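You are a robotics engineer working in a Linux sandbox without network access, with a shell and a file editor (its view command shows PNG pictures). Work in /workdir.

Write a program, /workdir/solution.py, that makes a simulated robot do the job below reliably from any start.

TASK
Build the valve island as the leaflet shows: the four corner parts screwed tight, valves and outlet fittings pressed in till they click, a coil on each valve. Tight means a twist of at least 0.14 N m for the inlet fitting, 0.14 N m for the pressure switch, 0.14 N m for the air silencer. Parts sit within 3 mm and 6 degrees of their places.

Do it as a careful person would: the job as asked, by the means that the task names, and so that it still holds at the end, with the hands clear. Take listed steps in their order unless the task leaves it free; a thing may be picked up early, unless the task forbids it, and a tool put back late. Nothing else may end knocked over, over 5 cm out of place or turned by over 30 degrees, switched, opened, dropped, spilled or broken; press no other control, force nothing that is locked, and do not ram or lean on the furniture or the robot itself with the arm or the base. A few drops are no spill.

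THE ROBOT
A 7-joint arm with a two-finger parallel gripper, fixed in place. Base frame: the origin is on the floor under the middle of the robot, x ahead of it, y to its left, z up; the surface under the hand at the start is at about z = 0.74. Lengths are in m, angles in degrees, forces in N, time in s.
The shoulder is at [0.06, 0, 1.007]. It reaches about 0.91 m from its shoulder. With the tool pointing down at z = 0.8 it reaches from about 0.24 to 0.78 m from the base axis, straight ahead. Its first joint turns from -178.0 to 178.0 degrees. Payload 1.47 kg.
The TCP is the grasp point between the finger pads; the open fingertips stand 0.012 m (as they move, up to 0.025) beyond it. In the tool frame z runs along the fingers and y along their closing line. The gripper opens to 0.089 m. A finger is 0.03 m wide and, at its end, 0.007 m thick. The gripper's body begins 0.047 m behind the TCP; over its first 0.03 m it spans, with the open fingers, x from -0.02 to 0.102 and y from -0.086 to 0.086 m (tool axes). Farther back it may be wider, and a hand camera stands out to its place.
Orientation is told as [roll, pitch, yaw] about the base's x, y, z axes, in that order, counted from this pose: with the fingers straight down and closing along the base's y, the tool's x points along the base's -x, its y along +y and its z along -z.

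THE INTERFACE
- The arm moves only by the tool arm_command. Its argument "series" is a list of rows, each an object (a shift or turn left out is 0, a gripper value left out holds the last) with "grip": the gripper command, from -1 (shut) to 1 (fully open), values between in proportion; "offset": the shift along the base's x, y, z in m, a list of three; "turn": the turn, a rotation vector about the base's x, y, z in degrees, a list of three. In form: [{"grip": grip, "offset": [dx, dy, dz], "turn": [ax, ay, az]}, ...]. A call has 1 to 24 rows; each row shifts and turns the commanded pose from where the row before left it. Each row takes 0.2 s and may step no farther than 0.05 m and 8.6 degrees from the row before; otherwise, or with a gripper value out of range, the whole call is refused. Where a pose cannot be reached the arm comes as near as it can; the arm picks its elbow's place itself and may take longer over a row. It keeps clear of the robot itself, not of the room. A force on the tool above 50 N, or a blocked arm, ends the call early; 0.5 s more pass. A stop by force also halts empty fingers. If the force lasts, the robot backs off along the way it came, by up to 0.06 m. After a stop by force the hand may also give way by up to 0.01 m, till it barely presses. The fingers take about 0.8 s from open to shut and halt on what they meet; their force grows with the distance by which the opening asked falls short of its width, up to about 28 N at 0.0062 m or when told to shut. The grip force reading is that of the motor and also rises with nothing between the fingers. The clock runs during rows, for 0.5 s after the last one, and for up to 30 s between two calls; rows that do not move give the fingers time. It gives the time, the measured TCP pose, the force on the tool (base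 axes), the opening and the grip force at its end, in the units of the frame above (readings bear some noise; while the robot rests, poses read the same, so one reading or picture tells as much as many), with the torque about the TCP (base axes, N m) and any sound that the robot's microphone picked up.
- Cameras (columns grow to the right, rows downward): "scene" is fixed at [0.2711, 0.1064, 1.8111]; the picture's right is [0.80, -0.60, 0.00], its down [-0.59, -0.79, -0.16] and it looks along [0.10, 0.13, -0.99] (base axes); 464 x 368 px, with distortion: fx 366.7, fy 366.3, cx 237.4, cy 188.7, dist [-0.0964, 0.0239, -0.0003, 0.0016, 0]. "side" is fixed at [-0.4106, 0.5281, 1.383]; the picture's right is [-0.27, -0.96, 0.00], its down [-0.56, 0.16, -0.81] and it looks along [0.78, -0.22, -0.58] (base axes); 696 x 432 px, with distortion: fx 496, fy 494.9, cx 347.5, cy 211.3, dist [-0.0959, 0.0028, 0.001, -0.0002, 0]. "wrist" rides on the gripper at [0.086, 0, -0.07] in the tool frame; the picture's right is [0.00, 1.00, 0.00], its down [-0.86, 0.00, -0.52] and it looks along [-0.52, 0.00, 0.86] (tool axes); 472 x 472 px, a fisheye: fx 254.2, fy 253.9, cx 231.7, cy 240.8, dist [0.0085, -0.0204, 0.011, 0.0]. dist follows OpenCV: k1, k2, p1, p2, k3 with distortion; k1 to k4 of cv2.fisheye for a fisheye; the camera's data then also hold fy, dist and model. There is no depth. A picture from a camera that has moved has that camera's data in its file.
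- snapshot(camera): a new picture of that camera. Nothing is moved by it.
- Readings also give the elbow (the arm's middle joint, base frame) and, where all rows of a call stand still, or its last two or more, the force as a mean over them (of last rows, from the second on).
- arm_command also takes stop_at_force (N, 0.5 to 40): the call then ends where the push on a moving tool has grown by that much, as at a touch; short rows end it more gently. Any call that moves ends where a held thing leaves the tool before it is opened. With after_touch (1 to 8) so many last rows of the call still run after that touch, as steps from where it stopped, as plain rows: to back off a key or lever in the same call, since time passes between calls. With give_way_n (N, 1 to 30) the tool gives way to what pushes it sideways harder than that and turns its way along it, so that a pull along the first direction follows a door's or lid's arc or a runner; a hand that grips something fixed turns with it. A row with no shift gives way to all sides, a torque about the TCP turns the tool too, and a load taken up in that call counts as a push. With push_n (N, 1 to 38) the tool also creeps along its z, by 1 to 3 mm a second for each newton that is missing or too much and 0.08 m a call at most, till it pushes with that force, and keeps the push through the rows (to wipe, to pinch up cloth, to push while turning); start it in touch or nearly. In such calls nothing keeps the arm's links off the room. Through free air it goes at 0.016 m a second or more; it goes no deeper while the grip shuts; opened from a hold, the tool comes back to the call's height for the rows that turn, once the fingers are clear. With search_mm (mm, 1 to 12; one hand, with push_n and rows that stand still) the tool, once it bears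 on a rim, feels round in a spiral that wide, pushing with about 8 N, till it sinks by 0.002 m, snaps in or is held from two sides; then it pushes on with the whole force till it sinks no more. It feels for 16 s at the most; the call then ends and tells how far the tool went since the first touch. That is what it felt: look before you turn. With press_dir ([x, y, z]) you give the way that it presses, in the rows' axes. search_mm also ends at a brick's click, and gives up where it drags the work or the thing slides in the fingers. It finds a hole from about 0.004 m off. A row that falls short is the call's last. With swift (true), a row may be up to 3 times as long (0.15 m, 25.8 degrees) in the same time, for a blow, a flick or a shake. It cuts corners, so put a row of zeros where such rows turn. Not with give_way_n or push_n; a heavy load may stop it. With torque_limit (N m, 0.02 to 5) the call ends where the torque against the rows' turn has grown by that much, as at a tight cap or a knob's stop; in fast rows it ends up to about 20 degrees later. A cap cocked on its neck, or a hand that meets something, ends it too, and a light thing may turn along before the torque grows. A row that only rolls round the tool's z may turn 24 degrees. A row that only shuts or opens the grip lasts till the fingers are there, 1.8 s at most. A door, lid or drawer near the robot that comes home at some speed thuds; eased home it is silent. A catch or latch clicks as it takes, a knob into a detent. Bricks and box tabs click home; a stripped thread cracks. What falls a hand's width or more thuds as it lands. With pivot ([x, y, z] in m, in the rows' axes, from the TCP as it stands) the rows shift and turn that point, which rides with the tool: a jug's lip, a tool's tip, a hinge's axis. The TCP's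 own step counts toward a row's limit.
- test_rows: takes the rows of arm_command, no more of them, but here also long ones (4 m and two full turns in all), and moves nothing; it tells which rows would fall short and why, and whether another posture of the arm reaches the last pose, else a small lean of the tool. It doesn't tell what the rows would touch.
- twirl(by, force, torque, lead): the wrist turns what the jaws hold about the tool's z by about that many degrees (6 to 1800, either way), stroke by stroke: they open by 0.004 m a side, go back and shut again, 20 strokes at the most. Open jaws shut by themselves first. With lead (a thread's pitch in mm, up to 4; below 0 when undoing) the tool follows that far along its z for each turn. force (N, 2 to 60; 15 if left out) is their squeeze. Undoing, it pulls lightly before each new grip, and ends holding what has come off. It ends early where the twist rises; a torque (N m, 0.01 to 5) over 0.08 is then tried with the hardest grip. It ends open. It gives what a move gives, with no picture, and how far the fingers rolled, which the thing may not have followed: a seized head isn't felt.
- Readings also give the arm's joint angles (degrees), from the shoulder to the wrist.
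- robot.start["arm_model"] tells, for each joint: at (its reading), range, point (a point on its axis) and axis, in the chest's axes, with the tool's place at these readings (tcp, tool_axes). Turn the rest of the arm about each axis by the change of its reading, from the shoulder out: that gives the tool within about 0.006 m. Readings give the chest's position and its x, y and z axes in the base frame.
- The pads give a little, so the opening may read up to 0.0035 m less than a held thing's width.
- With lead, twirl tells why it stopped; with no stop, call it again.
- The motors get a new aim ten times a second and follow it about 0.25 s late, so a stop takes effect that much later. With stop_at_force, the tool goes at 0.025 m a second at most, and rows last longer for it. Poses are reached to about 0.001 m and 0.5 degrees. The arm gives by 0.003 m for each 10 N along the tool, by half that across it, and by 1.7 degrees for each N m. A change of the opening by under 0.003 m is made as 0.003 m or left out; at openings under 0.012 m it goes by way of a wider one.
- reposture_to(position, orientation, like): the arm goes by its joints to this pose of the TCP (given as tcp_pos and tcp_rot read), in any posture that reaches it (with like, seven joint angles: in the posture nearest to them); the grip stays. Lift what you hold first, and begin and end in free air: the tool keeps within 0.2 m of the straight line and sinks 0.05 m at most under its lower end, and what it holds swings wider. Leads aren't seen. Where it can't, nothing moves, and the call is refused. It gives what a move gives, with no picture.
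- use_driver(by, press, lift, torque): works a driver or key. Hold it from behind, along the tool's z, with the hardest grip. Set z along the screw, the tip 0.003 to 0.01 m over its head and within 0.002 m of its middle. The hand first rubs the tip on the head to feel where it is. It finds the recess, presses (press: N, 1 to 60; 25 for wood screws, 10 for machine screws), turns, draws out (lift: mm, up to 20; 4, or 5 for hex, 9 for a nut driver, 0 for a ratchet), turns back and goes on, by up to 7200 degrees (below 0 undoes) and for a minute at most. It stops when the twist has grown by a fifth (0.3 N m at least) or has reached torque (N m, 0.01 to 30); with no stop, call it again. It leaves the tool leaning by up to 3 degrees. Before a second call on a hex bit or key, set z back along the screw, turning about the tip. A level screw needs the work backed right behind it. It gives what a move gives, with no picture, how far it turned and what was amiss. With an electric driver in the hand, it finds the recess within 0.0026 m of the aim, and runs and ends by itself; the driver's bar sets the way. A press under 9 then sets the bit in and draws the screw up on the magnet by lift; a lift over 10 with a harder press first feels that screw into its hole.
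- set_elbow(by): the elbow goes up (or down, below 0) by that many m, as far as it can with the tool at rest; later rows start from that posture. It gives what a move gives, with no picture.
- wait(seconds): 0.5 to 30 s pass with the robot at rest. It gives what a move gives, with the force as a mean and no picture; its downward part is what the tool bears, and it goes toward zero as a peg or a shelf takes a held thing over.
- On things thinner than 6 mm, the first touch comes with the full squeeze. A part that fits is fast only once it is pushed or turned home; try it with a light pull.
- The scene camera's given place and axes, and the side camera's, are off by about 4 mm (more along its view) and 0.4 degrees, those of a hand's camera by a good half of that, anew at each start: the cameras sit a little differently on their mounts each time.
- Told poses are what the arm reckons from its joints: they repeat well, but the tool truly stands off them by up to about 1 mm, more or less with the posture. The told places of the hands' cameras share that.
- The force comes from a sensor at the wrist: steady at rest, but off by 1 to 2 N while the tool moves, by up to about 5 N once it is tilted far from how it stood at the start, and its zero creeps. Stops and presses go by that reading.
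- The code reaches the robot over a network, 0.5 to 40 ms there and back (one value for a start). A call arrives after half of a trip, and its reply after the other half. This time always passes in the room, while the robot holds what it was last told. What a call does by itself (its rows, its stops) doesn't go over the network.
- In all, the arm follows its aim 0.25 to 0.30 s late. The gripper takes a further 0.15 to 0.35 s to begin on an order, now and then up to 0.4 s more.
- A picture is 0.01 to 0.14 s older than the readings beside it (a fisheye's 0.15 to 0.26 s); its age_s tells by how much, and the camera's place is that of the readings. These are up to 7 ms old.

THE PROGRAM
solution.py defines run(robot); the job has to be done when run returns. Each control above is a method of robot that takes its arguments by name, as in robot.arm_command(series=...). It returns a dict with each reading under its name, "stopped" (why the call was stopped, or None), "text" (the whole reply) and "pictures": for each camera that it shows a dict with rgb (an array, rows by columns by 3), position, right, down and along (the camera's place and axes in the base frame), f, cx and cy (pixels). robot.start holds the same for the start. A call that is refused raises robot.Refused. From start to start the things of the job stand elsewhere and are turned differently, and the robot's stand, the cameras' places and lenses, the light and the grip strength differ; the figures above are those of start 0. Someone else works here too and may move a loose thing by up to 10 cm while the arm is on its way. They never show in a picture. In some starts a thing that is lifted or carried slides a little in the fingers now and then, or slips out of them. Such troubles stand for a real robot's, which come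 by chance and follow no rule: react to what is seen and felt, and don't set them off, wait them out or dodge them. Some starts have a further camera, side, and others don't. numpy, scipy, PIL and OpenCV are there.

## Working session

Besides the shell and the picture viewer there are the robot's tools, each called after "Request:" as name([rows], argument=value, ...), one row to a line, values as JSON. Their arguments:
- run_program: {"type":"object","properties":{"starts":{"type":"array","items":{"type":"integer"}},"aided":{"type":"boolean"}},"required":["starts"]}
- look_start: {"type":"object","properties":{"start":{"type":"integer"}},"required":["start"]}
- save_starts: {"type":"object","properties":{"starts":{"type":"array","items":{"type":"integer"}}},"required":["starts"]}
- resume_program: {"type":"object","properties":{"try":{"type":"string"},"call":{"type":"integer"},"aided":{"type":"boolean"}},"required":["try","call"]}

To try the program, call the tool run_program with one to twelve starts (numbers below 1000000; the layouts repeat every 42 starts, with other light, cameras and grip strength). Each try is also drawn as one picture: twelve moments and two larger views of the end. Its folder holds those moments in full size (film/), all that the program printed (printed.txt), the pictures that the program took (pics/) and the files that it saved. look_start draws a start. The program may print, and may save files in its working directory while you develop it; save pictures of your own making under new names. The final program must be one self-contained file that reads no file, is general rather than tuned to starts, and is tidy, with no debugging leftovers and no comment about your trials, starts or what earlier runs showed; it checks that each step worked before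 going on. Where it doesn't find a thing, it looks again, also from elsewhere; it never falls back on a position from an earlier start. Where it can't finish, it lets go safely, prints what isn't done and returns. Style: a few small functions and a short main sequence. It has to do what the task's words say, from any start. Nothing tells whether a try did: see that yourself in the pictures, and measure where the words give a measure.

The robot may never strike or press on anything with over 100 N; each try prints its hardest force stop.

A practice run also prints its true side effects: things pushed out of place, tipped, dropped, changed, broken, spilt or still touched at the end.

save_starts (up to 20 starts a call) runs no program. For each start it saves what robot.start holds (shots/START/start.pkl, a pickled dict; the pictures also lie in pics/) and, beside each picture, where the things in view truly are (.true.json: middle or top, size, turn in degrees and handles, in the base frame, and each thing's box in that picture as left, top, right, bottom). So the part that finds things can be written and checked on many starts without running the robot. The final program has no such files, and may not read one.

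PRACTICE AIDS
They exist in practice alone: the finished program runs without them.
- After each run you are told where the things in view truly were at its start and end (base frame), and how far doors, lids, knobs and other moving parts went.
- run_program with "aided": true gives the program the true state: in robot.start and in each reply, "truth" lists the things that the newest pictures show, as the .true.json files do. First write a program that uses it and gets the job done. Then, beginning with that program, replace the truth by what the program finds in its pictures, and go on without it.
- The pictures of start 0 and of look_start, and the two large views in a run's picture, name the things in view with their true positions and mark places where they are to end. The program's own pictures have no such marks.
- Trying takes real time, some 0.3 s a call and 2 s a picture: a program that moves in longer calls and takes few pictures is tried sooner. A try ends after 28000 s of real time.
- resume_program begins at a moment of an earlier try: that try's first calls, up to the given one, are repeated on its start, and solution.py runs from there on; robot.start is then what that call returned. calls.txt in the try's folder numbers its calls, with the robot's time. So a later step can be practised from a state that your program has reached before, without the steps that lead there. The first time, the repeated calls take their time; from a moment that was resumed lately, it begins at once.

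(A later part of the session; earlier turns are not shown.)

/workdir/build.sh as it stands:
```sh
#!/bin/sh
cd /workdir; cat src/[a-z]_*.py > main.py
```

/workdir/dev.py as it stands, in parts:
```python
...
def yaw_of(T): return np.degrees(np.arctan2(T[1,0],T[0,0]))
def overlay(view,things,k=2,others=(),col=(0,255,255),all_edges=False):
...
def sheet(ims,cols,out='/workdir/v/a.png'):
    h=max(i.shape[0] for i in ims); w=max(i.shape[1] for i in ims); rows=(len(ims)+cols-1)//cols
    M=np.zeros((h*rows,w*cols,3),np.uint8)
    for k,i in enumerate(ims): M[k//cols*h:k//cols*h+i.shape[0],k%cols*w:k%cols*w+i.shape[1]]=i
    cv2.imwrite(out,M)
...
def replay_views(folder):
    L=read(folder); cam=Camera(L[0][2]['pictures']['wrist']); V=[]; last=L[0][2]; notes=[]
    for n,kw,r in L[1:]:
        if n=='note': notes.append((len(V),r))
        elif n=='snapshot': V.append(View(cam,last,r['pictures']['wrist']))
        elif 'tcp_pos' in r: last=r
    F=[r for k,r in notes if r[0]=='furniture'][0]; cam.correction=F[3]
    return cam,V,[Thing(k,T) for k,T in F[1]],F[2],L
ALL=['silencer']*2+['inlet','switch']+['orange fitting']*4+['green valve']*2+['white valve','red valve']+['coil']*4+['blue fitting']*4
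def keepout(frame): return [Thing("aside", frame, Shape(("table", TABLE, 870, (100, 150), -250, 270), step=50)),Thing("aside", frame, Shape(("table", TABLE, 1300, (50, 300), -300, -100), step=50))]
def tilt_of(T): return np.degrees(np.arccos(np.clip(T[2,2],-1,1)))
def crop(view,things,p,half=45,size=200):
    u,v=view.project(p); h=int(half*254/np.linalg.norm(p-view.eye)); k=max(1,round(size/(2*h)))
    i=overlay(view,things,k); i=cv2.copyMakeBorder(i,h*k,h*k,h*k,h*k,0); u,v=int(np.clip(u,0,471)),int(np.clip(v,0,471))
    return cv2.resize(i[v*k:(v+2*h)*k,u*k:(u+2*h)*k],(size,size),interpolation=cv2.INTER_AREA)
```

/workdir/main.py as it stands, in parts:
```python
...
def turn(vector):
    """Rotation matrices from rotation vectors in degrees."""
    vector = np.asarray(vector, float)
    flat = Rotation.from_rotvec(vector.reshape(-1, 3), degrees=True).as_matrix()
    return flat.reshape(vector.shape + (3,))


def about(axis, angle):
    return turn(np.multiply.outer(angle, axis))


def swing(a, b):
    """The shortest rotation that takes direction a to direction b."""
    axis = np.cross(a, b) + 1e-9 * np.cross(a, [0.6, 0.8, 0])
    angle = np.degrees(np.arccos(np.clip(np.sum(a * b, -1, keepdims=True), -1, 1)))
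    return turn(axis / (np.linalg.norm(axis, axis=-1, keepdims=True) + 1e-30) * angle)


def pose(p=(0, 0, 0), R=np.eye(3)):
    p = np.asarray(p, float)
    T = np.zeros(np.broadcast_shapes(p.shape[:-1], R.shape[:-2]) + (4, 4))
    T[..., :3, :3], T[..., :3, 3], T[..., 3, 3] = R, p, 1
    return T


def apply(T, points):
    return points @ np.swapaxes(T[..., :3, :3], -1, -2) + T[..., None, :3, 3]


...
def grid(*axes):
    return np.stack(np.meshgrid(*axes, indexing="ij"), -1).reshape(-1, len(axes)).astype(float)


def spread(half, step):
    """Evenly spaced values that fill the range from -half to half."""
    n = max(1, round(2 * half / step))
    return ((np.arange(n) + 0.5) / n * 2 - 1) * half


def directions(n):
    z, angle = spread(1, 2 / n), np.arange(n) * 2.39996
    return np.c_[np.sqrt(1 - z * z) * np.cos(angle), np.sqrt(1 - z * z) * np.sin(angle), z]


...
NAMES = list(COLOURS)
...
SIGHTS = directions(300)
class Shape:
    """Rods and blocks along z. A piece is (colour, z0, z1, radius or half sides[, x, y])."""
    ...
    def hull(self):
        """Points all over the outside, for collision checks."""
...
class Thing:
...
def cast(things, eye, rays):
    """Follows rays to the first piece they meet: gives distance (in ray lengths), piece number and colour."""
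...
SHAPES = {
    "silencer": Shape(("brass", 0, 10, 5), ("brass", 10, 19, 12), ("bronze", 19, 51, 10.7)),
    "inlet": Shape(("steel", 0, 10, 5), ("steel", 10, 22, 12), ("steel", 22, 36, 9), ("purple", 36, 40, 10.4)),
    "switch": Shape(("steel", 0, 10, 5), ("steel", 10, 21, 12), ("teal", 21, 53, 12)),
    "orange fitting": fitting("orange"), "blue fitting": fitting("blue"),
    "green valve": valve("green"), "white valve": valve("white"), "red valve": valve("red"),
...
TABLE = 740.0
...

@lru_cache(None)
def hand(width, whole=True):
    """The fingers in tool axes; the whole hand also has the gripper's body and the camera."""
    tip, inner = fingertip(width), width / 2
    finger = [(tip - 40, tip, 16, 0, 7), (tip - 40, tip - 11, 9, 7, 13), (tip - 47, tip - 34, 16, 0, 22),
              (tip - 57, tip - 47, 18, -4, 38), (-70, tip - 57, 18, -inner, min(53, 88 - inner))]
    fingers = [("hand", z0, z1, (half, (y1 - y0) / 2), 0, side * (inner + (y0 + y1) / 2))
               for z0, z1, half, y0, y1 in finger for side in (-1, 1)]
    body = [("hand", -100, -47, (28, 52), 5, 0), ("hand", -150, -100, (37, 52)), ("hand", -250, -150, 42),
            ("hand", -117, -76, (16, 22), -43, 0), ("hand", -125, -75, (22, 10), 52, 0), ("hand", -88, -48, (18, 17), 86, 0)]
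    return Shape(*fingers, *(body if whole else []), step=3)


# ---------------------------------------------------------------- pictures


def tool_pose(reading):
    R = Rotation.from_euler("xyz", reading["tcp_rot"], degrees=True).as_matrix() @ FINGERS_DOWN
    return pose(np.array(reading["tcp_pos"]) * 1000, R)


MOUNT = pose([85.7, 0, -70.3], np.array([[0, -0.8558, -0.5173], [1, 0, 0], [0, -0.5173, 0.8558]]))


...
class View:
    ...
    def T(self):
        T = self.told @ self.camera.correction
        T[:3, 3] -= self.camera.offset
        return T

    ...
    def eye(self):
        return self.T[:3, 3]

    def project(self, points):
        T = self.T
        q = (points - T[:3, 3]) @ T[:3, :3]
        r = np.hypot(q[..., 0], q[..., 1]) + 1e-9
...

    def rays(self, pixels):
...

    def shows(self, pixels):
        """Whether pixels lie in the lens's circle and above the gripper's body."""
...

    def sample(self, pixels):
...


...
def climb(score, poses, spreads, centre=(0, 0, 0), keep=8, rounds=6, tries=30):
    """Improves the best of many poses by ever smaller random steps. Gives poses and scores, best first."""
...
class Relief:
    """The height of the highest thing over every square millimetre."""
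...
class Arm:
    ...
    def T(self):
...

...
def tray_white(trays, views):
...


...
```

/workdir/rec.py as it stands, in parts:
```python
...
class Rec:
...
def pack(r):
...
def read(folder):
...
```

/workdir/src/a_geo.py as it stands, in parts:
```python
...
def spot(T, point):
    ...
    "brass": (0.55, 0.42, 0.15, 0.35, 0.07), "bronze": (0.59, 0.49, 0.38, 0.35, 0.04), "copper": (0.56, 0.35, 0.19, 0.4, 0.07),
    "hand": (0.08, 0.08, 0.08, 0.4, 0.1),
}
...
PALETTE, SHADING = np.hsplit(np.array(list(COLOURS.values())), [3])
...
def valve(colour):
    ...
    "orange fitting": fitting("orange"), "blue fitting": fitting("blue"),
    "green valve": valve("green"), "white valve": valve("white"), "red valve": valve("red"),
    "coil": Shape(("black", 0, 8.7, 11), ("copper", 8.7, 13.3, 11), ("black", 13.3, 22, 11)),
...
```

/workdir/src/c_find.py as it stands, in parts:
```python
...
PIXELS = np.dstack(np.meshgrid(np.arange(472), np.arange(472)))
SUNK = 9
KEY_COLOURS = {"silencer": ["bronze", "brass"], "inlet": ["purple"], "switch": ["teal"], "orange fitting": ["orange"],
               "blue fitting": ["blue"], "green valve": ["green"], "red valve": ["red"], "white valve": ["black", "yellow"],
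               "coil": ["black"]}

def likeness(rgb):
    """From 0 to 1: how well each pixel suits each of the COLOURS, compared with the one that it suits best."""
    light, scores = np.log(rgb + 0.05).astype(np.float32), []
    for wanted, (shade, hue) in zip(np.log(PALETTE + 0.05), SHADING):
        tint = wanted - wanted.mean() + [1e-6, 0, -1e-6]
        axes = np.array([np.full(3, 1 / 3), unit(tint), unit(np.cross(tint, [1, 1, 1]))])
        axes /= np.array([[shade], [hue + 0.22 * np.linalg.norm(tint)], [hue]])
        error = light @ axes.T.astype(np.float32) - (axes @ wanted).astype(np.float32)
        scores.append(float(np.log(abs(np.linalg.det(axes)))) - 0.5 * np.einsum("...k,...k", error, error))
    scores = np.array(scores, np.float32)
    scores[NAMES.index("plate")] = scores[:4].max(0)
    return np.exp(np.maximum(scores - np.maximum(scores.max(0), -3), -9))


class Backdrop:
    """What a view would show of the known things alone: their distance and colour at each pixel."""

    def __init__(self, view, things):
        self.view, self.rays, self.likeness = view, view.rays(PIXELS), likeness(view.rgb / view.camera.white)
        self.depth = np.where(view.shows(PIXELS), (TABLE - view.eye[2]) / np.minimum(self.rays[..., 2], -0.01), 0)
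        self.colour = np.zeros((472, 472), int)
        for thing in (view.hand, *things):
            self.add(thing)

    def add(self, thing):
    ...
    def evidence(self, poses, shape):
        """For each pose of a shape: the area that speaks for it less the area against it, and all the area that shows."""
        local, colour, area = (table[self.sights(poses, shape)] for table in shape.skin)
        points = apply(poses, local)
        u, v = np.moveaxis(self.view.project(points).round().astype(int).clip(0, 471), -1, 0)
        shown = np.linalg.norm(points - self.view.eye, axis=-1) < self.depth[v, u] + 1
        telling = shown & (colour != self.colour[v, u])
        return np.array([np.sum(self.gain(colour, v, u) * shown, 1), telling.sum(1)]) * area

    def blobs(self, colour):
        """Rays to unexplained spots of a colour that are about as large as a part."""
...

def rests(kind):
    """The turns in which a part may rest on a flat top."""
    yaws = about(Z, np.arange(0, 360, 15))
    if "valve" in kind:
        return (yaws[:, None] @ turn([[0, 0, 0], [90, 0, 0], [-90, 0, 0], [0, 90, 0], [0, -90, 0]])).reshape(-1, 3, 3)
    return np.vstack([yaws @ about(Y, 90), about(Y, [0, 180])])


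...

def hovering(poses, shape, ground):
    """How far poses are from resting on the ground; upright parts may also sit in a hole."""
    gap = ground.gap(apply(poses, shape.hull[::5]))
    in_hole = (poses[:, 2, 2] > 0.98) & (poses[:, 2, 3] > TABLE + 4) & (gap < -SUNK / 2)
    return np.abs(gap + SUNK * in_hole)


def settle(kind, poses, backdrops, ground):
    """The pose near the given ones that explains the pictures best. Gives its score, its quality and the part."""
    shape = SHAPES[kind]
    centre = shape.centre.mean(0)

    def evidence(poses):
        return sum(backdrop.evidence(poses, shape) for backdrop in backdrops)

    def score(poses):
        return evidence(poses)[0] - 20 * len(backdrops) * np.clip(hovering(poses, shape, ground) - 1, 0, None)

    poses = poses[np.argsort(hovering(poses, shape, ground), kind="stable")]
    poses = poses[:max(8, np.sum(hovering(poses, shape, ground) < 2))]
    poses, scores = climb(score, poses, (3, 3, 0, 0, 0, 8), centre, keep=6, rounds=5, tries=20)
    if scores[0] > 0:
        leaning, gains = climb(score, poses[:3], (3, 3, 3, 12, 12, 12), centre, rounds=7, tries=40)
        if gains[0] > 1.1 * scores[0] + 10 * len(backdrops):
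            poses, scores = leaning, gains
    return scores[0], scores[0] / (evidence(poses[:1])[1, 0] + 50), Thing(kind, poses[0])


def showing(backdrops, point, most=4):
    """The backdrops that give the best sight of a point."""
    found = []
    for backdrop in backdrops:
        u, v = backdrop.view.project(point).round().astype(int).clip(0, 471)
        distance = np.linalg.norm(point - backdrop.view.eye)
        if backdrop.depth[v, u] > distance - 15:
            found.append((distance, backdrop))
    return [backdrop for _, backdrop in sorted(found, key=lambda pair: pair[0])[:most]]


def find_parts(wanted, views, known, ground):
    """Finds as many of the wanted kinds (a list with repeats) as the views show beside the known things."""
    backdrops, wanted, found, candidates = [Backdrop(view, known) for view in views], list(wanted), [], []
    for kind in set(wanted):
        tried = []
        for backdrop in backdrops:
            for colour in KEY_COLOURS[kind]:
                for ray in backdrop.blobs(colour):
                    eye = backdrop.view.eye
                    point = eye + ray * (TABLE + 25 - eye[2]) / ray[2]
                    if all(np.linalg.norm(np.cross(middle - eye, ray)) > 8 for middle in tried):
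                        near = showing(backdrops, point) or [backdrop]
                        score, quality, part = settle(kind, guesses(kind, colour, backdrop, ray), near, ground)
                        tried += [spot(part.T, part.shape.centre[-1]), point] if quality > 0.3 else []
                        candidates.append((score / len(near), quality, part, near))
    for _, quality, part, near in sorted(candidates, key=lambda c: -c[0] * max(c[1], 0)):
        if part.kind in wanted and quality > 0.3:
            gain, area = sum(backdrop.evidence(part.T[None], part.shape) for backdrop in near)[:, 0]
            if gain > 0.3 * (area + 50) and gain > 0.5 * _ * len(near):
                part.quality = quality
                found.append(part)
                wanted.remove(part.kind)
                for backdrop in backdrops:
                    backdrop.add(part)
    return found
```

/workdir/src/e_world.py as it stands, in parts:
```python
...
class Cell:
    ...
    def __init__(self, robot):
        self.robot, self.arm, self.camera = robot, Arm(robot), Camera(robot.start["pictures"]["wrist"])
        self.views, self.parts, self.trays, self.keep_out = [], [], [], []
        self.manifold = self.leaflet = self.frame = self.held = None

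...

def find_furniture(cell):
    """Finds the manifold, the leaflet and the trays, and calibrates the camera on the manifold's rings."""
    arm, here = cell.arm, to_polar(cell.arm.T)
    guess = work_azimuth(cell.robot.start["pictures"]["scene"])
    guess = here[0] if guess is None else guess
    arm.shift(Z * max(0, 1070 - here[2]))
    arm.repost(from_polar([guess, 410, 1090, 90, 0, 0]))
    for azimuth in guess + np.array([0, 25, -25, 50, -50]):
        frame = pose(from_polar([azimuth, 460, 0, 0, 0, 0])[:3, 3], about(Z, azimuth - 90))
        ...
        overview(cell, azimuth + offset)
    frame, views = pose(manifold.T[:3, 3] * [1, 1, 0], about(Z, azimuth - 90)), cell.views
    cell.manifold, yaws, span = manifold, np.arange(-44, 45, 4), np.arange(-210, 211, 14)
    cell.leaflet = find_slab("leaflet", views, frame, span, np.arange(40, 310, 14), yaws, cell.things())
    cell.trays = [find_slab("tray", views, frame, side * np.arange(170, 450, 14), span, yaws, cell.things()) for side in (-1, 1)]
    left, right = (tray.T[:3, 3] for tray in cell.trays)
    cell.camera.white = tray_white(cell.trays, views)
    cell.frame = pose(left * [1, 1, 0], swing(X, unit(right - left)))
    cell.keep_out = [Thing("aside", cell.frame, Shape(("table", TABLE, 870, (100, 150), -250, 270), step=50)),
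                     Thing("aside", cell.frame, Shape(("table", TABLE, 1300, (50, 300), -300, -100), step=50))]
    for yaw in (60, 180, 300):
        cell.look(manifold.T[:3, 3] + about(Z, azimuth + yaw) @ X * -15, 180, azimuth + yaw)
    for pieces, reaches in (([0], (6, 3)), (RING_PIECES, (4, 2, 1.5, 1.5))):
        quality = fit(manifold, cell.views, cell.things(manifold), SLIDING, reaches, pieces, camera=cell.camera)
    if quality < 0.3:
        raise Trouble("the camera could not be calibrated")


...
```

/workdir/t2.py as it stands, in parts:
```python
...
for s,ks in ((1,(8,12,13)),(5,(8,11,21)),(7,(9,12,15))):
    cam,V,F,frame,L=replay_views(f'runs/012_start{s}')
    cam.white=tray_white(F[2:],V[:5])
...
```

```bash
cd /workdir && python3 - <<'E'
p='/workdir/src/c_find.py'; s=open(p).read()
s=s.replace('''class Backdrop:''','''def find_table(views, middle):
    """The rectangle round all that has the table's colour."""
    points, votes = middle * [1, 1, 0] + grid(spread(800, 8), spread(800, 8), [TABLE]), 0
    for view in views:
        pixels = view.project(points)
        near = view.shows(pixels) & (np.linalg.norm(points - view.eye, axis=1) < 700)
        votes = votes + near * (likeness(view.sample(pixels))[NAMES.index("table")] - 0.4)
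    mask = cv2.morphologyEx((votes > 0).reshape(200, 200).astype(np.uint8), cv2.MORPH_OPEN, np.ones((3, 3)))
    _, labels, stats, _ = cv2.connectedComponentsWithStats(mask)
    largest = labels.ravel() == 1 + stats[1:, cv2.CC_STAT_AREA].argmax()
    (x, y), (a, b), yaw = cv2.minAreaRect(points[largest, :2].astype(np.float32))
    return Thing("table", pose([x, y, TABLE], about(Z, yaw)), Shape(("table", -20, 0, (a / 2 + 4, b / 2 + 4)), step=40))


class Backdrop:''')
s=s.replace("""        self.depth = np.where(view.shows(PIXELS), (TABLE - view.eye[2]) / np.minimum(self.rays[..., 2], -0.01), 0)
        self.colour = np.zeros((472, 472), int)
        for thing in (view.hand, *things):
            self.add(thing)
""","""        self.depth, self.colour = np.where(view.shows(PIXELS), np.inf, 0), np.zeros((472, 472), int)
        for thing in (view.hand, *things):
            self.add(thing)
        self.depth[np.isinf(self.depth)] = 0
""")
open(p,'w').write(s)
E
cat > t1.py <<'E'
from dev import *
ims=[]
for s in sys.argv[1:]:
    cam,V,F,frame,L=replay_views(f'runs/012_start{s}')
    cam.white=tray_white(F[2:],V[:5])
    t0=time.time()
    table=find_table(V[:5],F[0].T[:3,3]); 
    print(s,'table',(np.linalg.inv(frame)@table.T)[:2,3].round(),yaw_of(np.linalg.inv(frame)@table.T).round(1),table.shape.half[0].round())
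    ground=Relief([F[0]]+F[2:],-2)
    P=find_parts(ALL,V[8:13],[table]+F+keepout(frame),ground)
    print(round(time.time()-t0),len(P),'; '.join(f"{p.kind[:3]}{p.kind.split()[-1][0]} {p.T[2,3]:.0f} {tilt_of(p.T):.0f} q{p.quality:.2f}" for p in P))
    pickle.dump([(p.kind,p.T) for p in P],open(f'v/parts{s}.pkl','wb'))
    ims+=[overlay(v,P+[table],1)[:390] for v in (V[8],V[9],V[11],V[12])]
sheet(ims,4)
E
./build.sh; python3 t1.py 0 1 5 7
```

```text
0 table [240.  96.] 90.1 [304. 626.  10.]
19 20 grev 747 3 q0.84; redv 747 0 q0.79; grev 747 0 q0.71; sils 752 90 q0.84; swis 752 90 q0.74; whiv 740 0 q0.56; sils 748 9 q0.78; coic 756 0 q0.63; coic 778 180 q0.61; inli 747 0 q0.52; coic 778 180 q0.64; coic 751 90 q0.47; bluf 747 0 q0.62; oraf 747 90 q0.58; bluf 747 0 q0.62; bluf 747 0 q0.61; bluf 747 0 q0.59; oraf 747 90 q0.52; oraf 747 90 q0.46; oraf 747 90 q0.43
1 table [228. 168.] -178.9 [620. 376.  10.]
14 20 redv 751 90 q0.77; grev 747 0 q0.82; sils 752 90 q0.87; swis 752 90 q0.81; grev 758 90 q0.54; sils 747 0 q0.69; whiv 751 90 q0.36; coic 756 0 q0.73; coic 756 0 q0.69; inli 747 0 q0.59; coic 756 0 q0.62; coic 756 0 q0.66; bluf 747 0 q0.69; bluf 747 0 q0.67; oraf 747 0 q0.66; bluf 747 90 q0.69; oraf 747 0 q0.66; oraf 747 0 q0.62; oraf 747 0 q0.60; bluf 747 90 q0.50
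5 table [242. 123.] 90.3 [329. 623.  10.]
16 20 grev 748 3 q0.87; redv 747 0 q0.82; grev 747 0 q0.72; sils 752 90 q0.83; swis 752 90 q0.75; inli 752 90 q0.74; sils 747 0 q0.69; whiv 751 90 q0.38; coic 778 180 q0.68; coic 756 0 q0.66; coic 751 90 q0.57; bluf 747 90 q0.67; bluf 747 0 q0.67; oraf 747 0 q0.65; coic 751 90 q0.49; oraf 747 0 q0.65; oraf 747 0 q0.59; oraf 747 0 q0.59; bluf 747 90 q0.48; bluf 747 90 q0.46
7 table [240.  68.] 89.6 [278. 623.  10.]
17 20 grev 747 0 q0.83; redv 751 90 q0.70; whiv 751 90 q0.75; grev 748 4 q0.74; swis 752 90 q0.77; sils 747 9 q0.82; sils 740 0 q0.77; coic 778 180 q0.73; coic 762 180 q0.68; inli 747 0 q0.60; coic 751 90 q0.66; coic 778 180 q0.62; bluf 747 90 q0.63; bluf 747 0 q0.71; bluf 747 0 q0.68; bluf 747 0 q0.68; oraf 747 90 q0.63; oraf 747 0 q0.66; oraf 747 0 q0.62; oraf 747 0 q0.63
```

View /workdir/v/a.png

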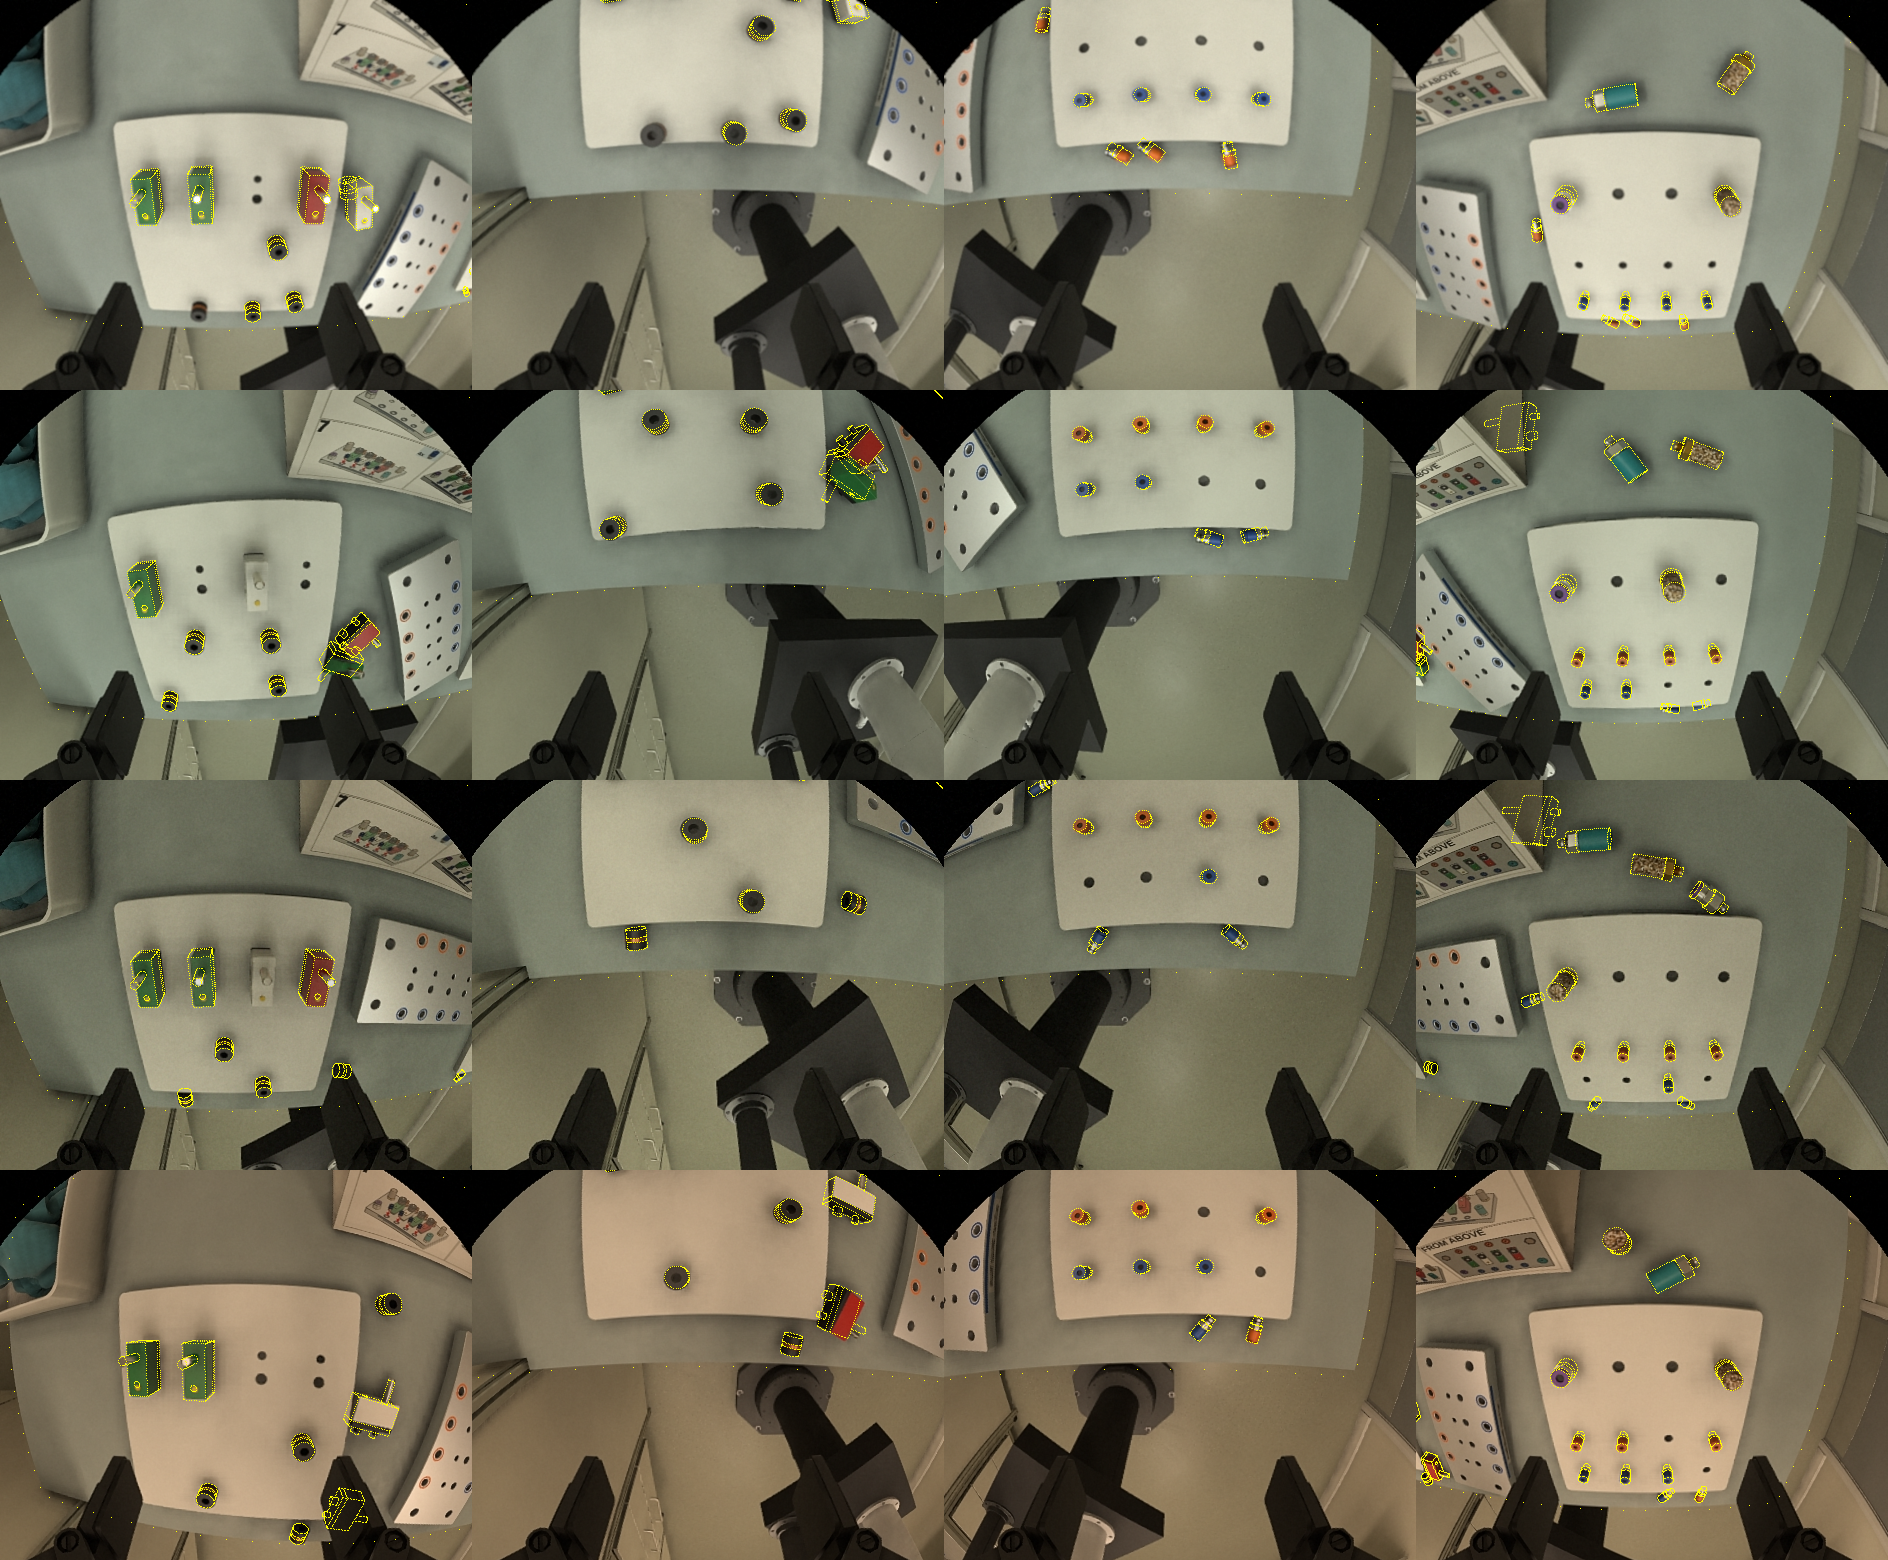

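```bash
cd /workdir && python3 - <<'E'
p='/workdir/src/c_find.py'; s=open(p).read()
a=s.index("def rests(kind)"); b=s.index("def hovering")
s=s[:a]+'''@lru_cache(None)
def postures(kind):
    """Turns in which a part may be found; first those in which it rests on a flat top."""
    yaws = about(Z, np.arange(0, 360, 15))[:, None]
    if "valve" in kind:
        resting = yaws @ turn([[0, 0, 0], [90, 0, 0], [-90, 0, 0], [0, 90, 0], [0, -90, 0]])
        return resting.reshape(-1, 3, 3), (yaws @ swing(directions(50)[10:], Z)).reshape(-1, 3, 3)
    return np.vstack([yaws[:, 0] @ about(Y, 90), about(Y, [0, 180])]), (yaws @ about(Y, [30, 60, 120])).reshape(-1, 3, 3)


def guesses(kind, colour, eye, ray):
    """Poses that would show a part's colour along a ray: the resting ones and the leaning ones."""
    shape, found = SHAPES[kind], []
    for turns, levels in zip(postures(kind), ([0, 16 - SUNK, 16, 27 - SUNK, 27], [0])):
        points, colours, _ = (table[(-ray @ turns @ SIGHTS.T).argmax(1)] for table in shape.skin)
        share = (colours == NAMES.index(colour))[..., None] + 1e-6
        anchor = (turns @ (np.sum(points * share, 1) / share.sum(1))[..., None])[..., 0]
        height = TABLE + np.c_[levels] - (turns[:, 2] @ shape.hull.T).min(1) + anchor[:, 2]
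        found.append(pose(eye + ray * ((height - eye[2]) / ray[2])[..., None] - anchor, turns).reshape(-1, 4, 4))
    return found


'''+s[b:]
a=s.index("def settle"); b=s.index("def showing")
s=s[:a]+'''def quality_of(part, backdrops):
    gain, area = sum(backdrop.evidence(part.T[None], part.shape) for backdrop in backdrops)[:, 0]
    return gain / (area + 50)


def settle(kind, resting, leaning, backdrops, ground):
    """The part in that pose near the given ones which explains the pictures best, and its score."""
    shape = SHAPES[kind]
    centre = shape.centre.mean(0)

    def score(poses):
        gain = sum(backdrop.evidence(poses, shape)[0] for backdrop in backdrops) / len(backdrops)
        return gain - 20 * np.clip(hovering(poses, shape, ground) - 1, 0, None)

    off = hovering(resting, shape, ground)
    poses, scores = climb(score, resting[off <= max(2, off.min())], (3, 3, 0, 0, 0, 8), centre, keep=6, rounds=5, tries=20)
    if quality_of(Thing(kind, poses[0]), backdrops) > 0.2:
        others, gains = climb(score, np.vstack([poses[:2], leaning]), (3, 3, 3, 10, 10, 10), centre, keep=6, rounds=7)
        if gains[0] > 1.1 * scores[0] + 15:
            poses, scores = others, gains
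    return Thing(kind, poses[0]), scores[0]


'''+s[b:]
a=s.index("def find_parts")
s=s[:a]+'''def candidates(kind, backdrops, ground):
    """Parts of a kind that might explain the unexplained spots, each with its score and the backdrops that show it."""
    found, tried = [], []
    for backdrop in backdrops:
        eye = backdrop.view.eye
        for colour in KEY_COLOURS[kind]:
            for ray in backdrop.blobs(colour):
                if not tried or np.isinf(cast(tried, eye, ray[None])[0][0]):
                    near = showing(backdrops, eye + ray * (TABLE + 25 - eye[2]) / ray[2]) or [backdrop]
                    part, score = settle(kind, *guesses(kind, colour, eye, ray), near, ground)
                    quality = quality_of(part, near)
                    tried += [part] if quality > 0.5 else []
                    found += [(score * quality, part, near)] if quality > 0.25 else []
    return found


def find_parts(wanted, backdrops, ground):
    """Finds as many of the wanted kinds (a list with repeats) as the backdrops leave unexplained."""
    wanted, found = list(wanted), []
    options = [option for kind in sorted(set(wanted)) for option in candidates(kind, backdrops, ground)]
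    for _, part, near in sorted(options, key=lambda option: -option[0]):
        if part.kind in wanted and quality_of(part, near) > 0.25 and all(overlap(part, other) < 0.2 for other in found):
            part.quality = quality_of(part, near)
            found.append(part)
            wanted.remove(part.kind)
            for backdrop in backdrops:
                backdrop.add(part)
    return found


def overlap(part, other):
    """The share of a part's outside that lies within another part."""
    offsets = np.abs(apply(np.linalg.inv(other.T) @ part.T, part.shape.hull)[:, None] - other.shape.centre)
    return (offsets < other.shape.half).all(2).any(1).mean()
'''
s=s.replace("""        telling = shown & (colour != self.colour[v, u])
        return np.array([np.sum(self.gain(colour, v, u) * shown, 1), telling.sum(1)]) * area
""","""        weight = shown * (colour != self.colour[v, u]) * area[:, None] * IMPORTANCE[colour]
        return np.array([np.sum(self.gain(colour, v, u) * weight, 1), weight.sum(1)])
""")
s=s.replace('''

def likeness''','''IMPORTANCE = np.array([{"yellow": 6, "copper": 2, "purple": 2, "steel": 0.6, "white": 0.5}.get(name, 1) for name in NAMES])


def likeness''',1)
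open(p,'w').write(s)
p='/workdir/src/e_world.py'; s=open(p).read()
a=s.index("    cell.keep_out = [Thing"); b=s.index("    for yaw in (60, 180, 300)")
s=s[:a]+"    cell.table, cell.keep_out = find_table(views, manifold.T[:3, 3]), surroundings(cell.frame, cell.leaflet)\n"+s[b:]
s=s.replace('''def find_furniture''','''def surroundings(frame, leaflet):
    """Blocks round the bin, the partition and the leaflet's stand."""
    stand = Shape(*[("table", z, z + 20, (214, 78 - z * 0.289), 0, 78 + z * 0.289) for z in range(0, 240, 20)], step=50)
    return [Thing("aside", frame, Shape(("table", TABLE, 870, (100, 150), -250, 270), step=50)),
            Thing("aside", frame, Shape(("table", TABLE, 1300, (50, 300), -300, -100), step=50)),
            Thing("aside", leaflet.T @ pose(R=about(X, -60)) @ pose(-4 * Z), stand)]


def find_furniture''')
s=s.replace("self.manifold = self.leaflet = self.frame","self.manifold = self.leaflet = self.table = self.frame")
open(p,'w').write(s)
E
cat > t1.py <<'E'
from dev import *
ims=[]
for s in sys.argv[1:]:
    cam,V,F,frame,L=replay_views(f'runs/012_start{s}')
    cam.white=tray_white(F[2:],V[:5])
    t0=time.time()
    table=find_table(V[:5],F[0].T[:3,3]); 
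    ground=Relief([F[0]]+F[2:],-2); K=surroundings(frame,F[1])
    P=find_parts(ALL,[Backdrop(v,[table]+F+K) for v in V[8:13]],ground)
    print(round(time.time()-t0),len(P),'; '.join(f"{p.kind[:3]}{p.kind.split()[-1][0]} {p.T[2,3]:.0f} {tilt_of(p.T):.0f} q{p.quality:.2f}" for p in P))
    pickle.dump([(p.kind,p.T) for p in P],open(f'v/parts{s}.pkl','wb'))
    ims+=[overlay(v,P+K[2:],1)[:390] for v in (V[8],V[9],V[11],V[12])]
sheet(ims,4)
E
./build.sh; python3 t1.py 0 1 5 7
```

```text
30 20 grev 747 0 q0.81; redv 747 0 q0.80; grev 747 0 q0.76; sils 752 90 q0.84; swis 752 90 q0.80; inli 747 0 q0.74; sils 747 0 q0.68; whiv 751 90 q0.45; coic 756 0 q0.61; coic 778 180 q0.58; coic 778 180 q0.63; coic 756 0 q0.50; bluf 747 0 q0.67; bluf 747 0 q0.67; bluf 747 0 q0.67; bluf 747 0 q0.63; oraf 747 90 q0.60; oraf 747 90 q0.54; oraf 747 90 q0.50; oraf 747 90 q0.50
20 20 grev 747 0 q0.87; redv 751 90 q0.77; grev 748 41 q0.81; sils 752 90 q0.88; swis 752 90 q0.85; inli 747 0 q0.75; whiv 751 90 q0.67; sils 747 0 q0.69; coic 756 0 q0.69; coic 756 0 q0.67; coic 756 0 q0.63; coic 756 0 q0.66; bluf 747 0 q0.74; bluf 747 0 q0.72; oraf 747 0 q0.67; bluf 747 90 q0.73; oraf 747 0 q0.63; oraf 747 0 q0.67; oraf 747 0 q0.61; bluf 747 90 q0.59
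19 20 grev 746 2 q0.92; grev 749 6 q0.85; redv 747 0 q0.80; whiv 778 120 q0.75; sils 752 90 q0.83; swis 752 90 q0.81; inli 752 90 q0.80; sils 744 3 q0.79; coic 756 0 q0.66; coic 778 180 q0.67; coic 751 90 q0.58; bluf 747 90 q0.72; coic 751 90 q0.50; bluf 747 0 q0.74; oraf 747 0 q0.66; oraf 747 0 q0.65; oraf 747 0 q0.60; bluf 747 90 q0.54; oraf 747 0 q0.60; bluf 747 90 q0.54
18 20 grev 747 0 q0.86; grev 746 3 q0.82; redv 751 90 q0.69; swis 752 90 q0.82; whiv 751 90 q0.70; inli 747 0 q0.76; sils 747 0 q0.73; sils 740 0 q0.77; coic 778 180 q0.72; coic 750 87 q0.67; coic 740 0 q0.66; coic 778 180 q0.61; bluf 747 0 q0.75; bluf 747 0 q0.73; bluf 747 90 q0.69; bluf 747 0 q0.72; oraf 747 0 q0.67; oraf 747 90 q0.65; oraf 747 0 q0.65; oraf 747 0 q0.63
```

View /workdir/v/a.png

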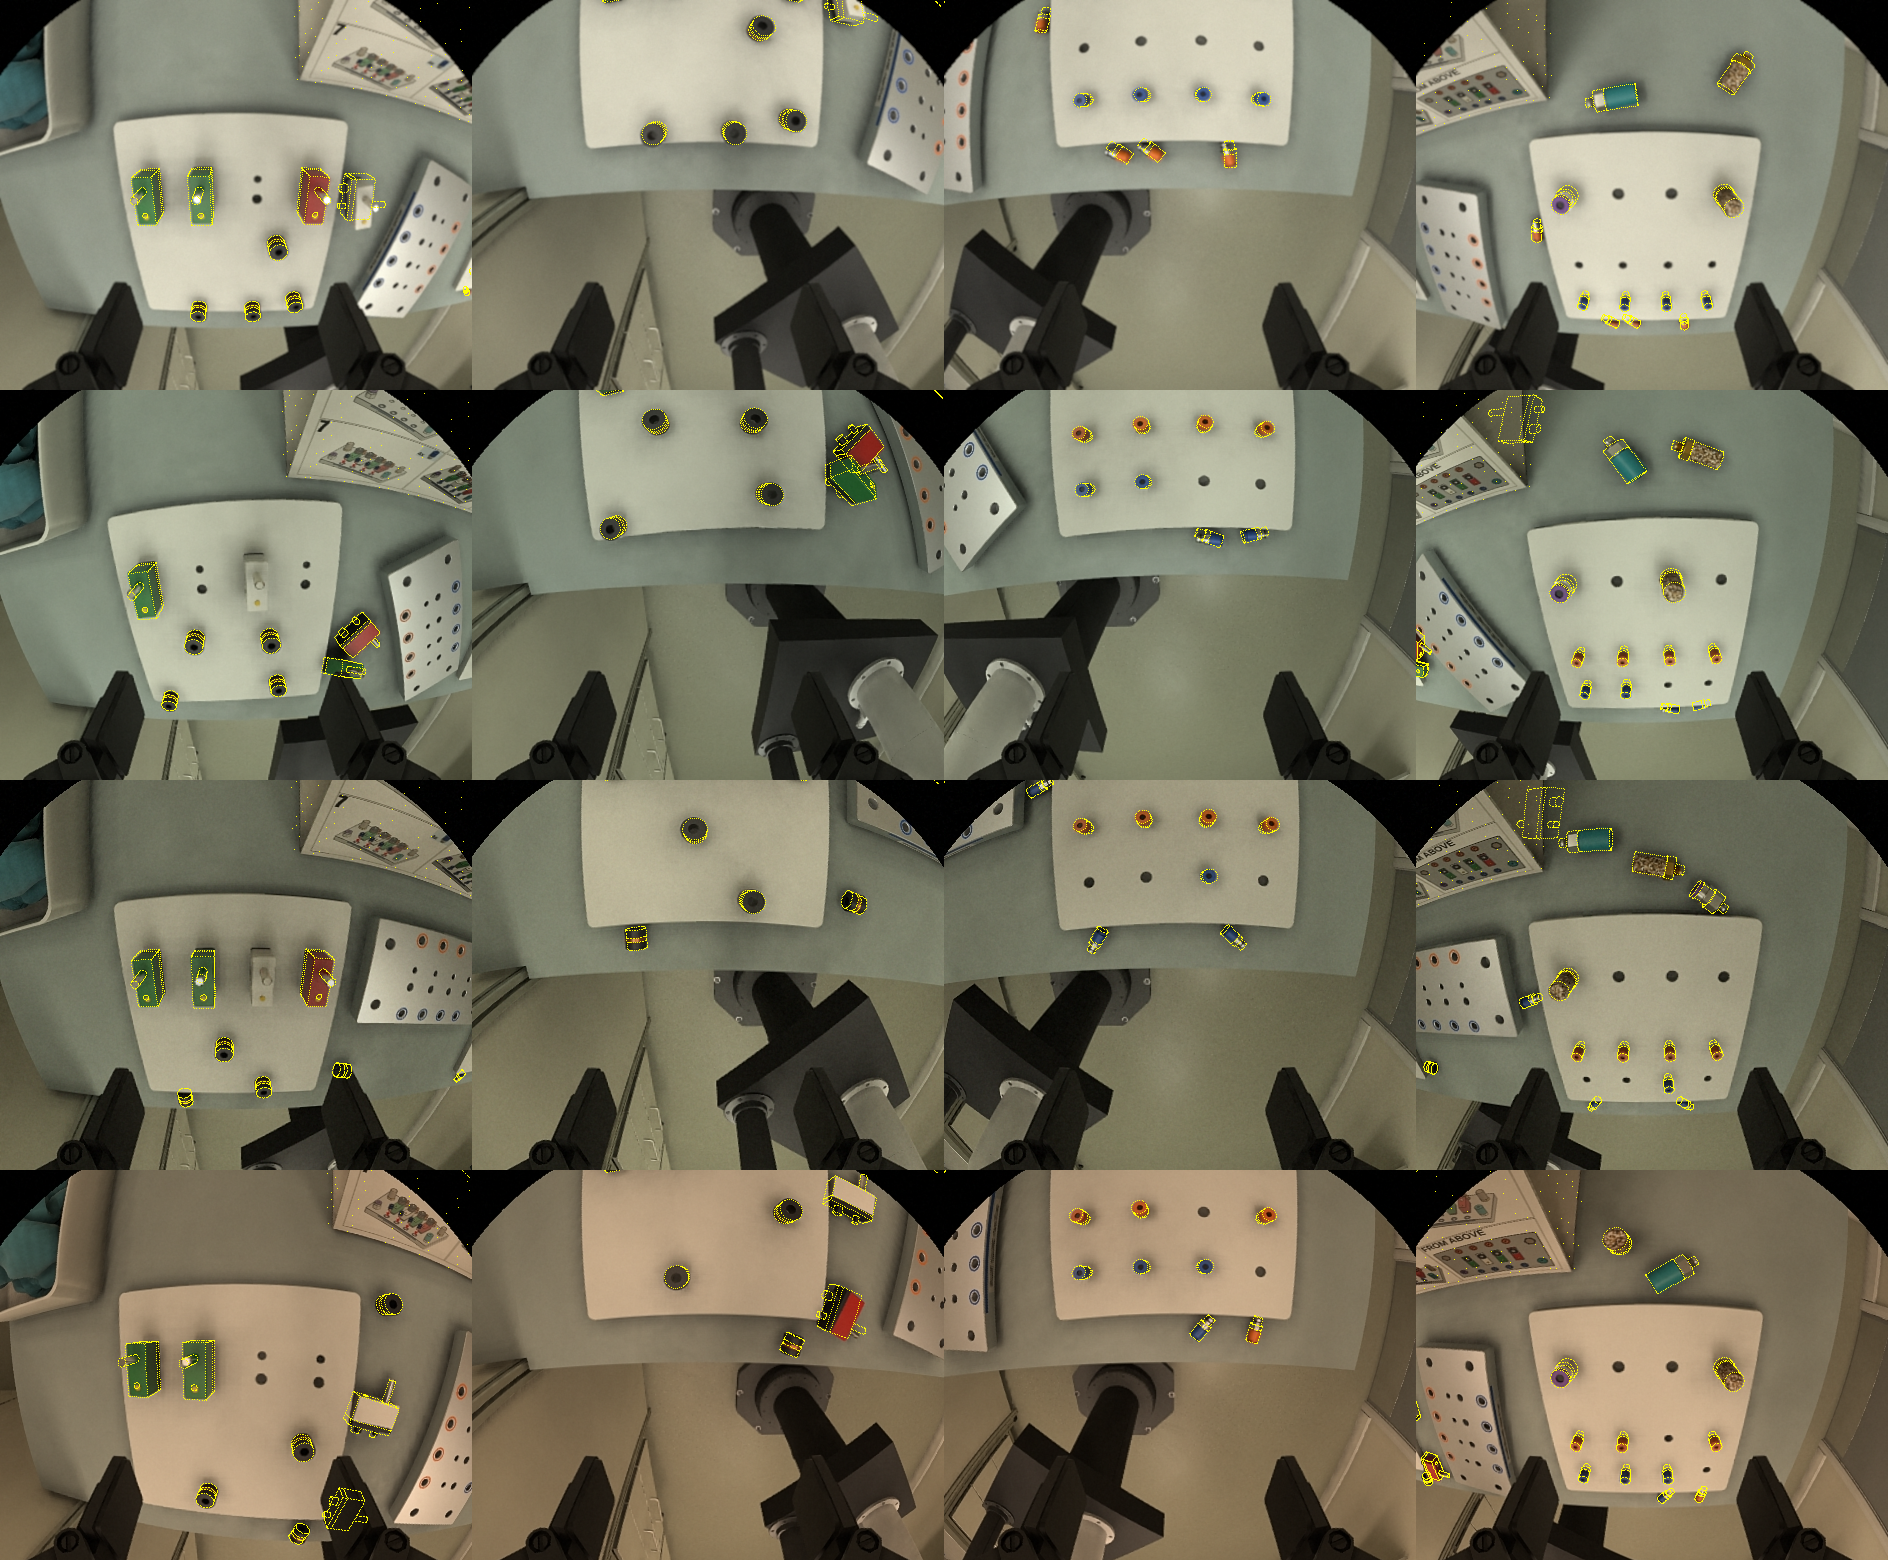

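```bash
cd /workdir && python3 - <<'E'
p='/workdir/src/e_world.py'; s=open(p).read()
s=s.replace("(214, 78 - z * 0.289), 0, 78 + z * 0.289)","(214, 156 - z * 0.577), 0, 150)")
open(p,'w').write(s)
p='/workdir/src/a_geo.py'; s=open(p).read()
s=s.replace('''    "hand": (0.08''','''    "ivory": (0.78, 0.77, 0.74, 0.3, 0.03), "hand": (0.08''').replace('"white valve": valve("white")','"white valve": valve("ivory")')
open(p,'w').write(s)
p='/workdir/src/c_find.py'; s=open(p).read()
s=s.replace('''    scores[NAMES.index("plate")] = scores[:4].max(0)
''','''    for name, alike in (("plate", ("table", "white", "plate", "steel", "ivory")), ("ivory", ("white", "ivory"))):
        scores[NAMES.index(name)] = scores[[NAMES.index(other) for other in alike]].max(0)
''').replace('"white": 0.5}','"ivory": 0.7}')
s=s.replace("""        weight = shown * (colour != self.colour[v, u]) * area[:, None] * IMPORTANCE[colour]
        return np.array([np.sum(self.gain(colour, v, u) * weight, 1), weight.sum(1)])
""","""        weight = shown * area[:, None] * IMPORTANCE[colour]
        telling = np.linalg.norm(PALETTE[colour] - PALETTE[self.colour[v, u]], axis=-1) > 0.22
        return np.array([np.sum(self.gain(colour, v, u) * weight, 1), np.sum(weight * (telling | (colour == STEEL)), 1)])
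""").replace("SUNK = 9\n","SUNK, STEEL = 9, NAMES.index(\"steel\")\n")
open(p,'w').write(s)
E
cat > t2.py <<'E'
from dev import *
ims=[]
for s in sys.argv[1:]:
    cam,V,F,frame,L=replay_views(f'runs/012_start{s}')
    cam.white=tray_white(F[2:],V[:5])
    table=find_table(V[:5],F[0].T[:3,3]); 
    ground=Relief([F[0]]+F[2:],-2); K=surroundings(frame,F[1])
    B=[Backdrop(v,[table]+F+K) for v in V[5:13]]
    C=sorted(candidates('white valve',B,ground),key=lambda c:-c[0])[:3]
    for sc,p,near in C:
        print(s,round(sc),p.T[:3,3].round(),round(tilt_of(p.T)),round(quality_of(p,near),2),len(near))
        ims+=[crop(near[min(k,len(near)-1)].view,[p],spot(p.T,[0,0,30]),60,150) for k in range(3)]
sheet(ims,9)
E
./build.sh; python3 t2.py 0 1 5 7
```

```text
0 360 [351. 492. 743.] 39 0.55 4
0 306 [325. 534. 769.] 81 0.5 2
0 257 [337. 499. 740.] 0 0.53 4
1 917 [511. 292. 747.] 0 1.46 2
1 407 [ 715. -189.  751.] 90 0.7 1
1 149 [416. 363. 783.] 88 0.57 2
5 750 [705. 350. 786.] 123 0.76 1
5 336 [220. 560. 747.] 0 1.11 2
5 268 [177. 598. 747.] 0 0.84 1
7 923 [258. 568. 751.] 90 0.74 4
7 469 [262. 565. 756.] 77 0.59 4
7 459 [311. 598. 751.] 90 0.56 4
```

View /workdir/v/a.png

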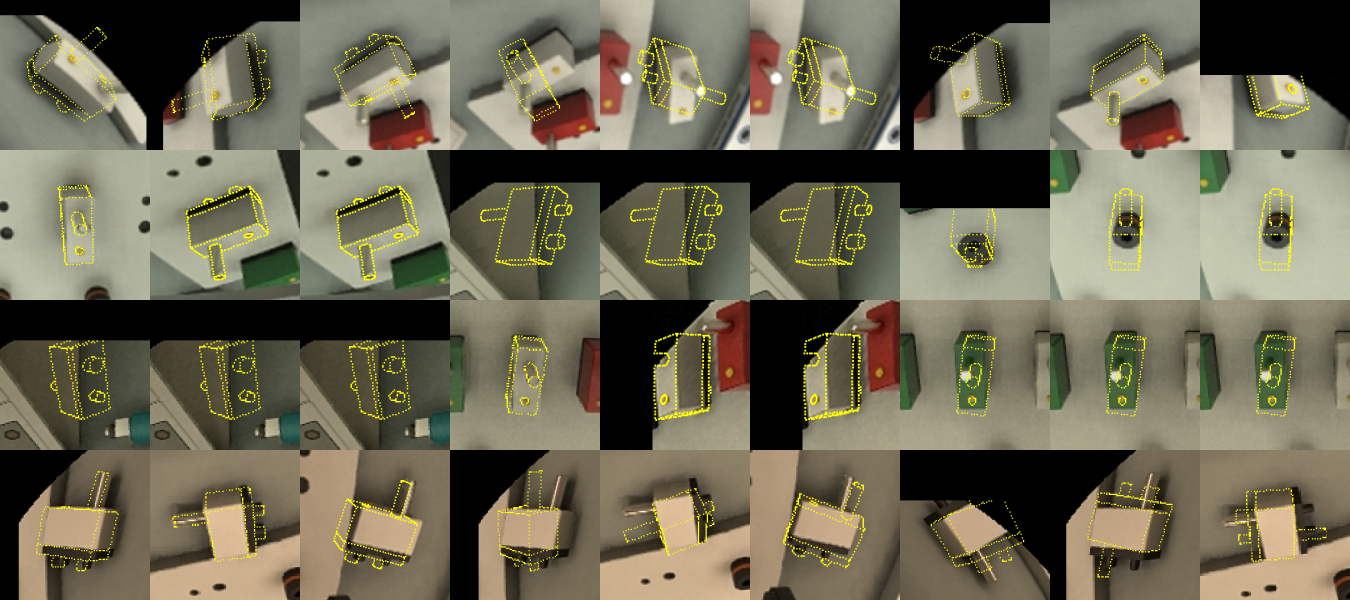

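```bash
cd /workdir && cat > t3.py <<'E'
from dev import *
ims=[]
for s,T in ((0,(337,499,740)),(1,(511,292,747)),(5,(220,560,747)),(7,(258,568,751))):
    cam,V,F,frame,L=replay_views(f'runs/012_start{s}')
    cam.white=tray_white(F[2:],V[:5]); K=surroundings(frame,F[1])
    st=Thing('',K[2].T,Shape(*[("table", z, z + 20, (214, 156 - z * 0.577), 0, 150) for z in range(0, 240, 20)], step=4))
    ims+=[overlay(V[k],[F[1],st],1) for k in (0,8,12)]
sheet(ims,4)
E
python3 t3.py
```

```text
(no output)
```

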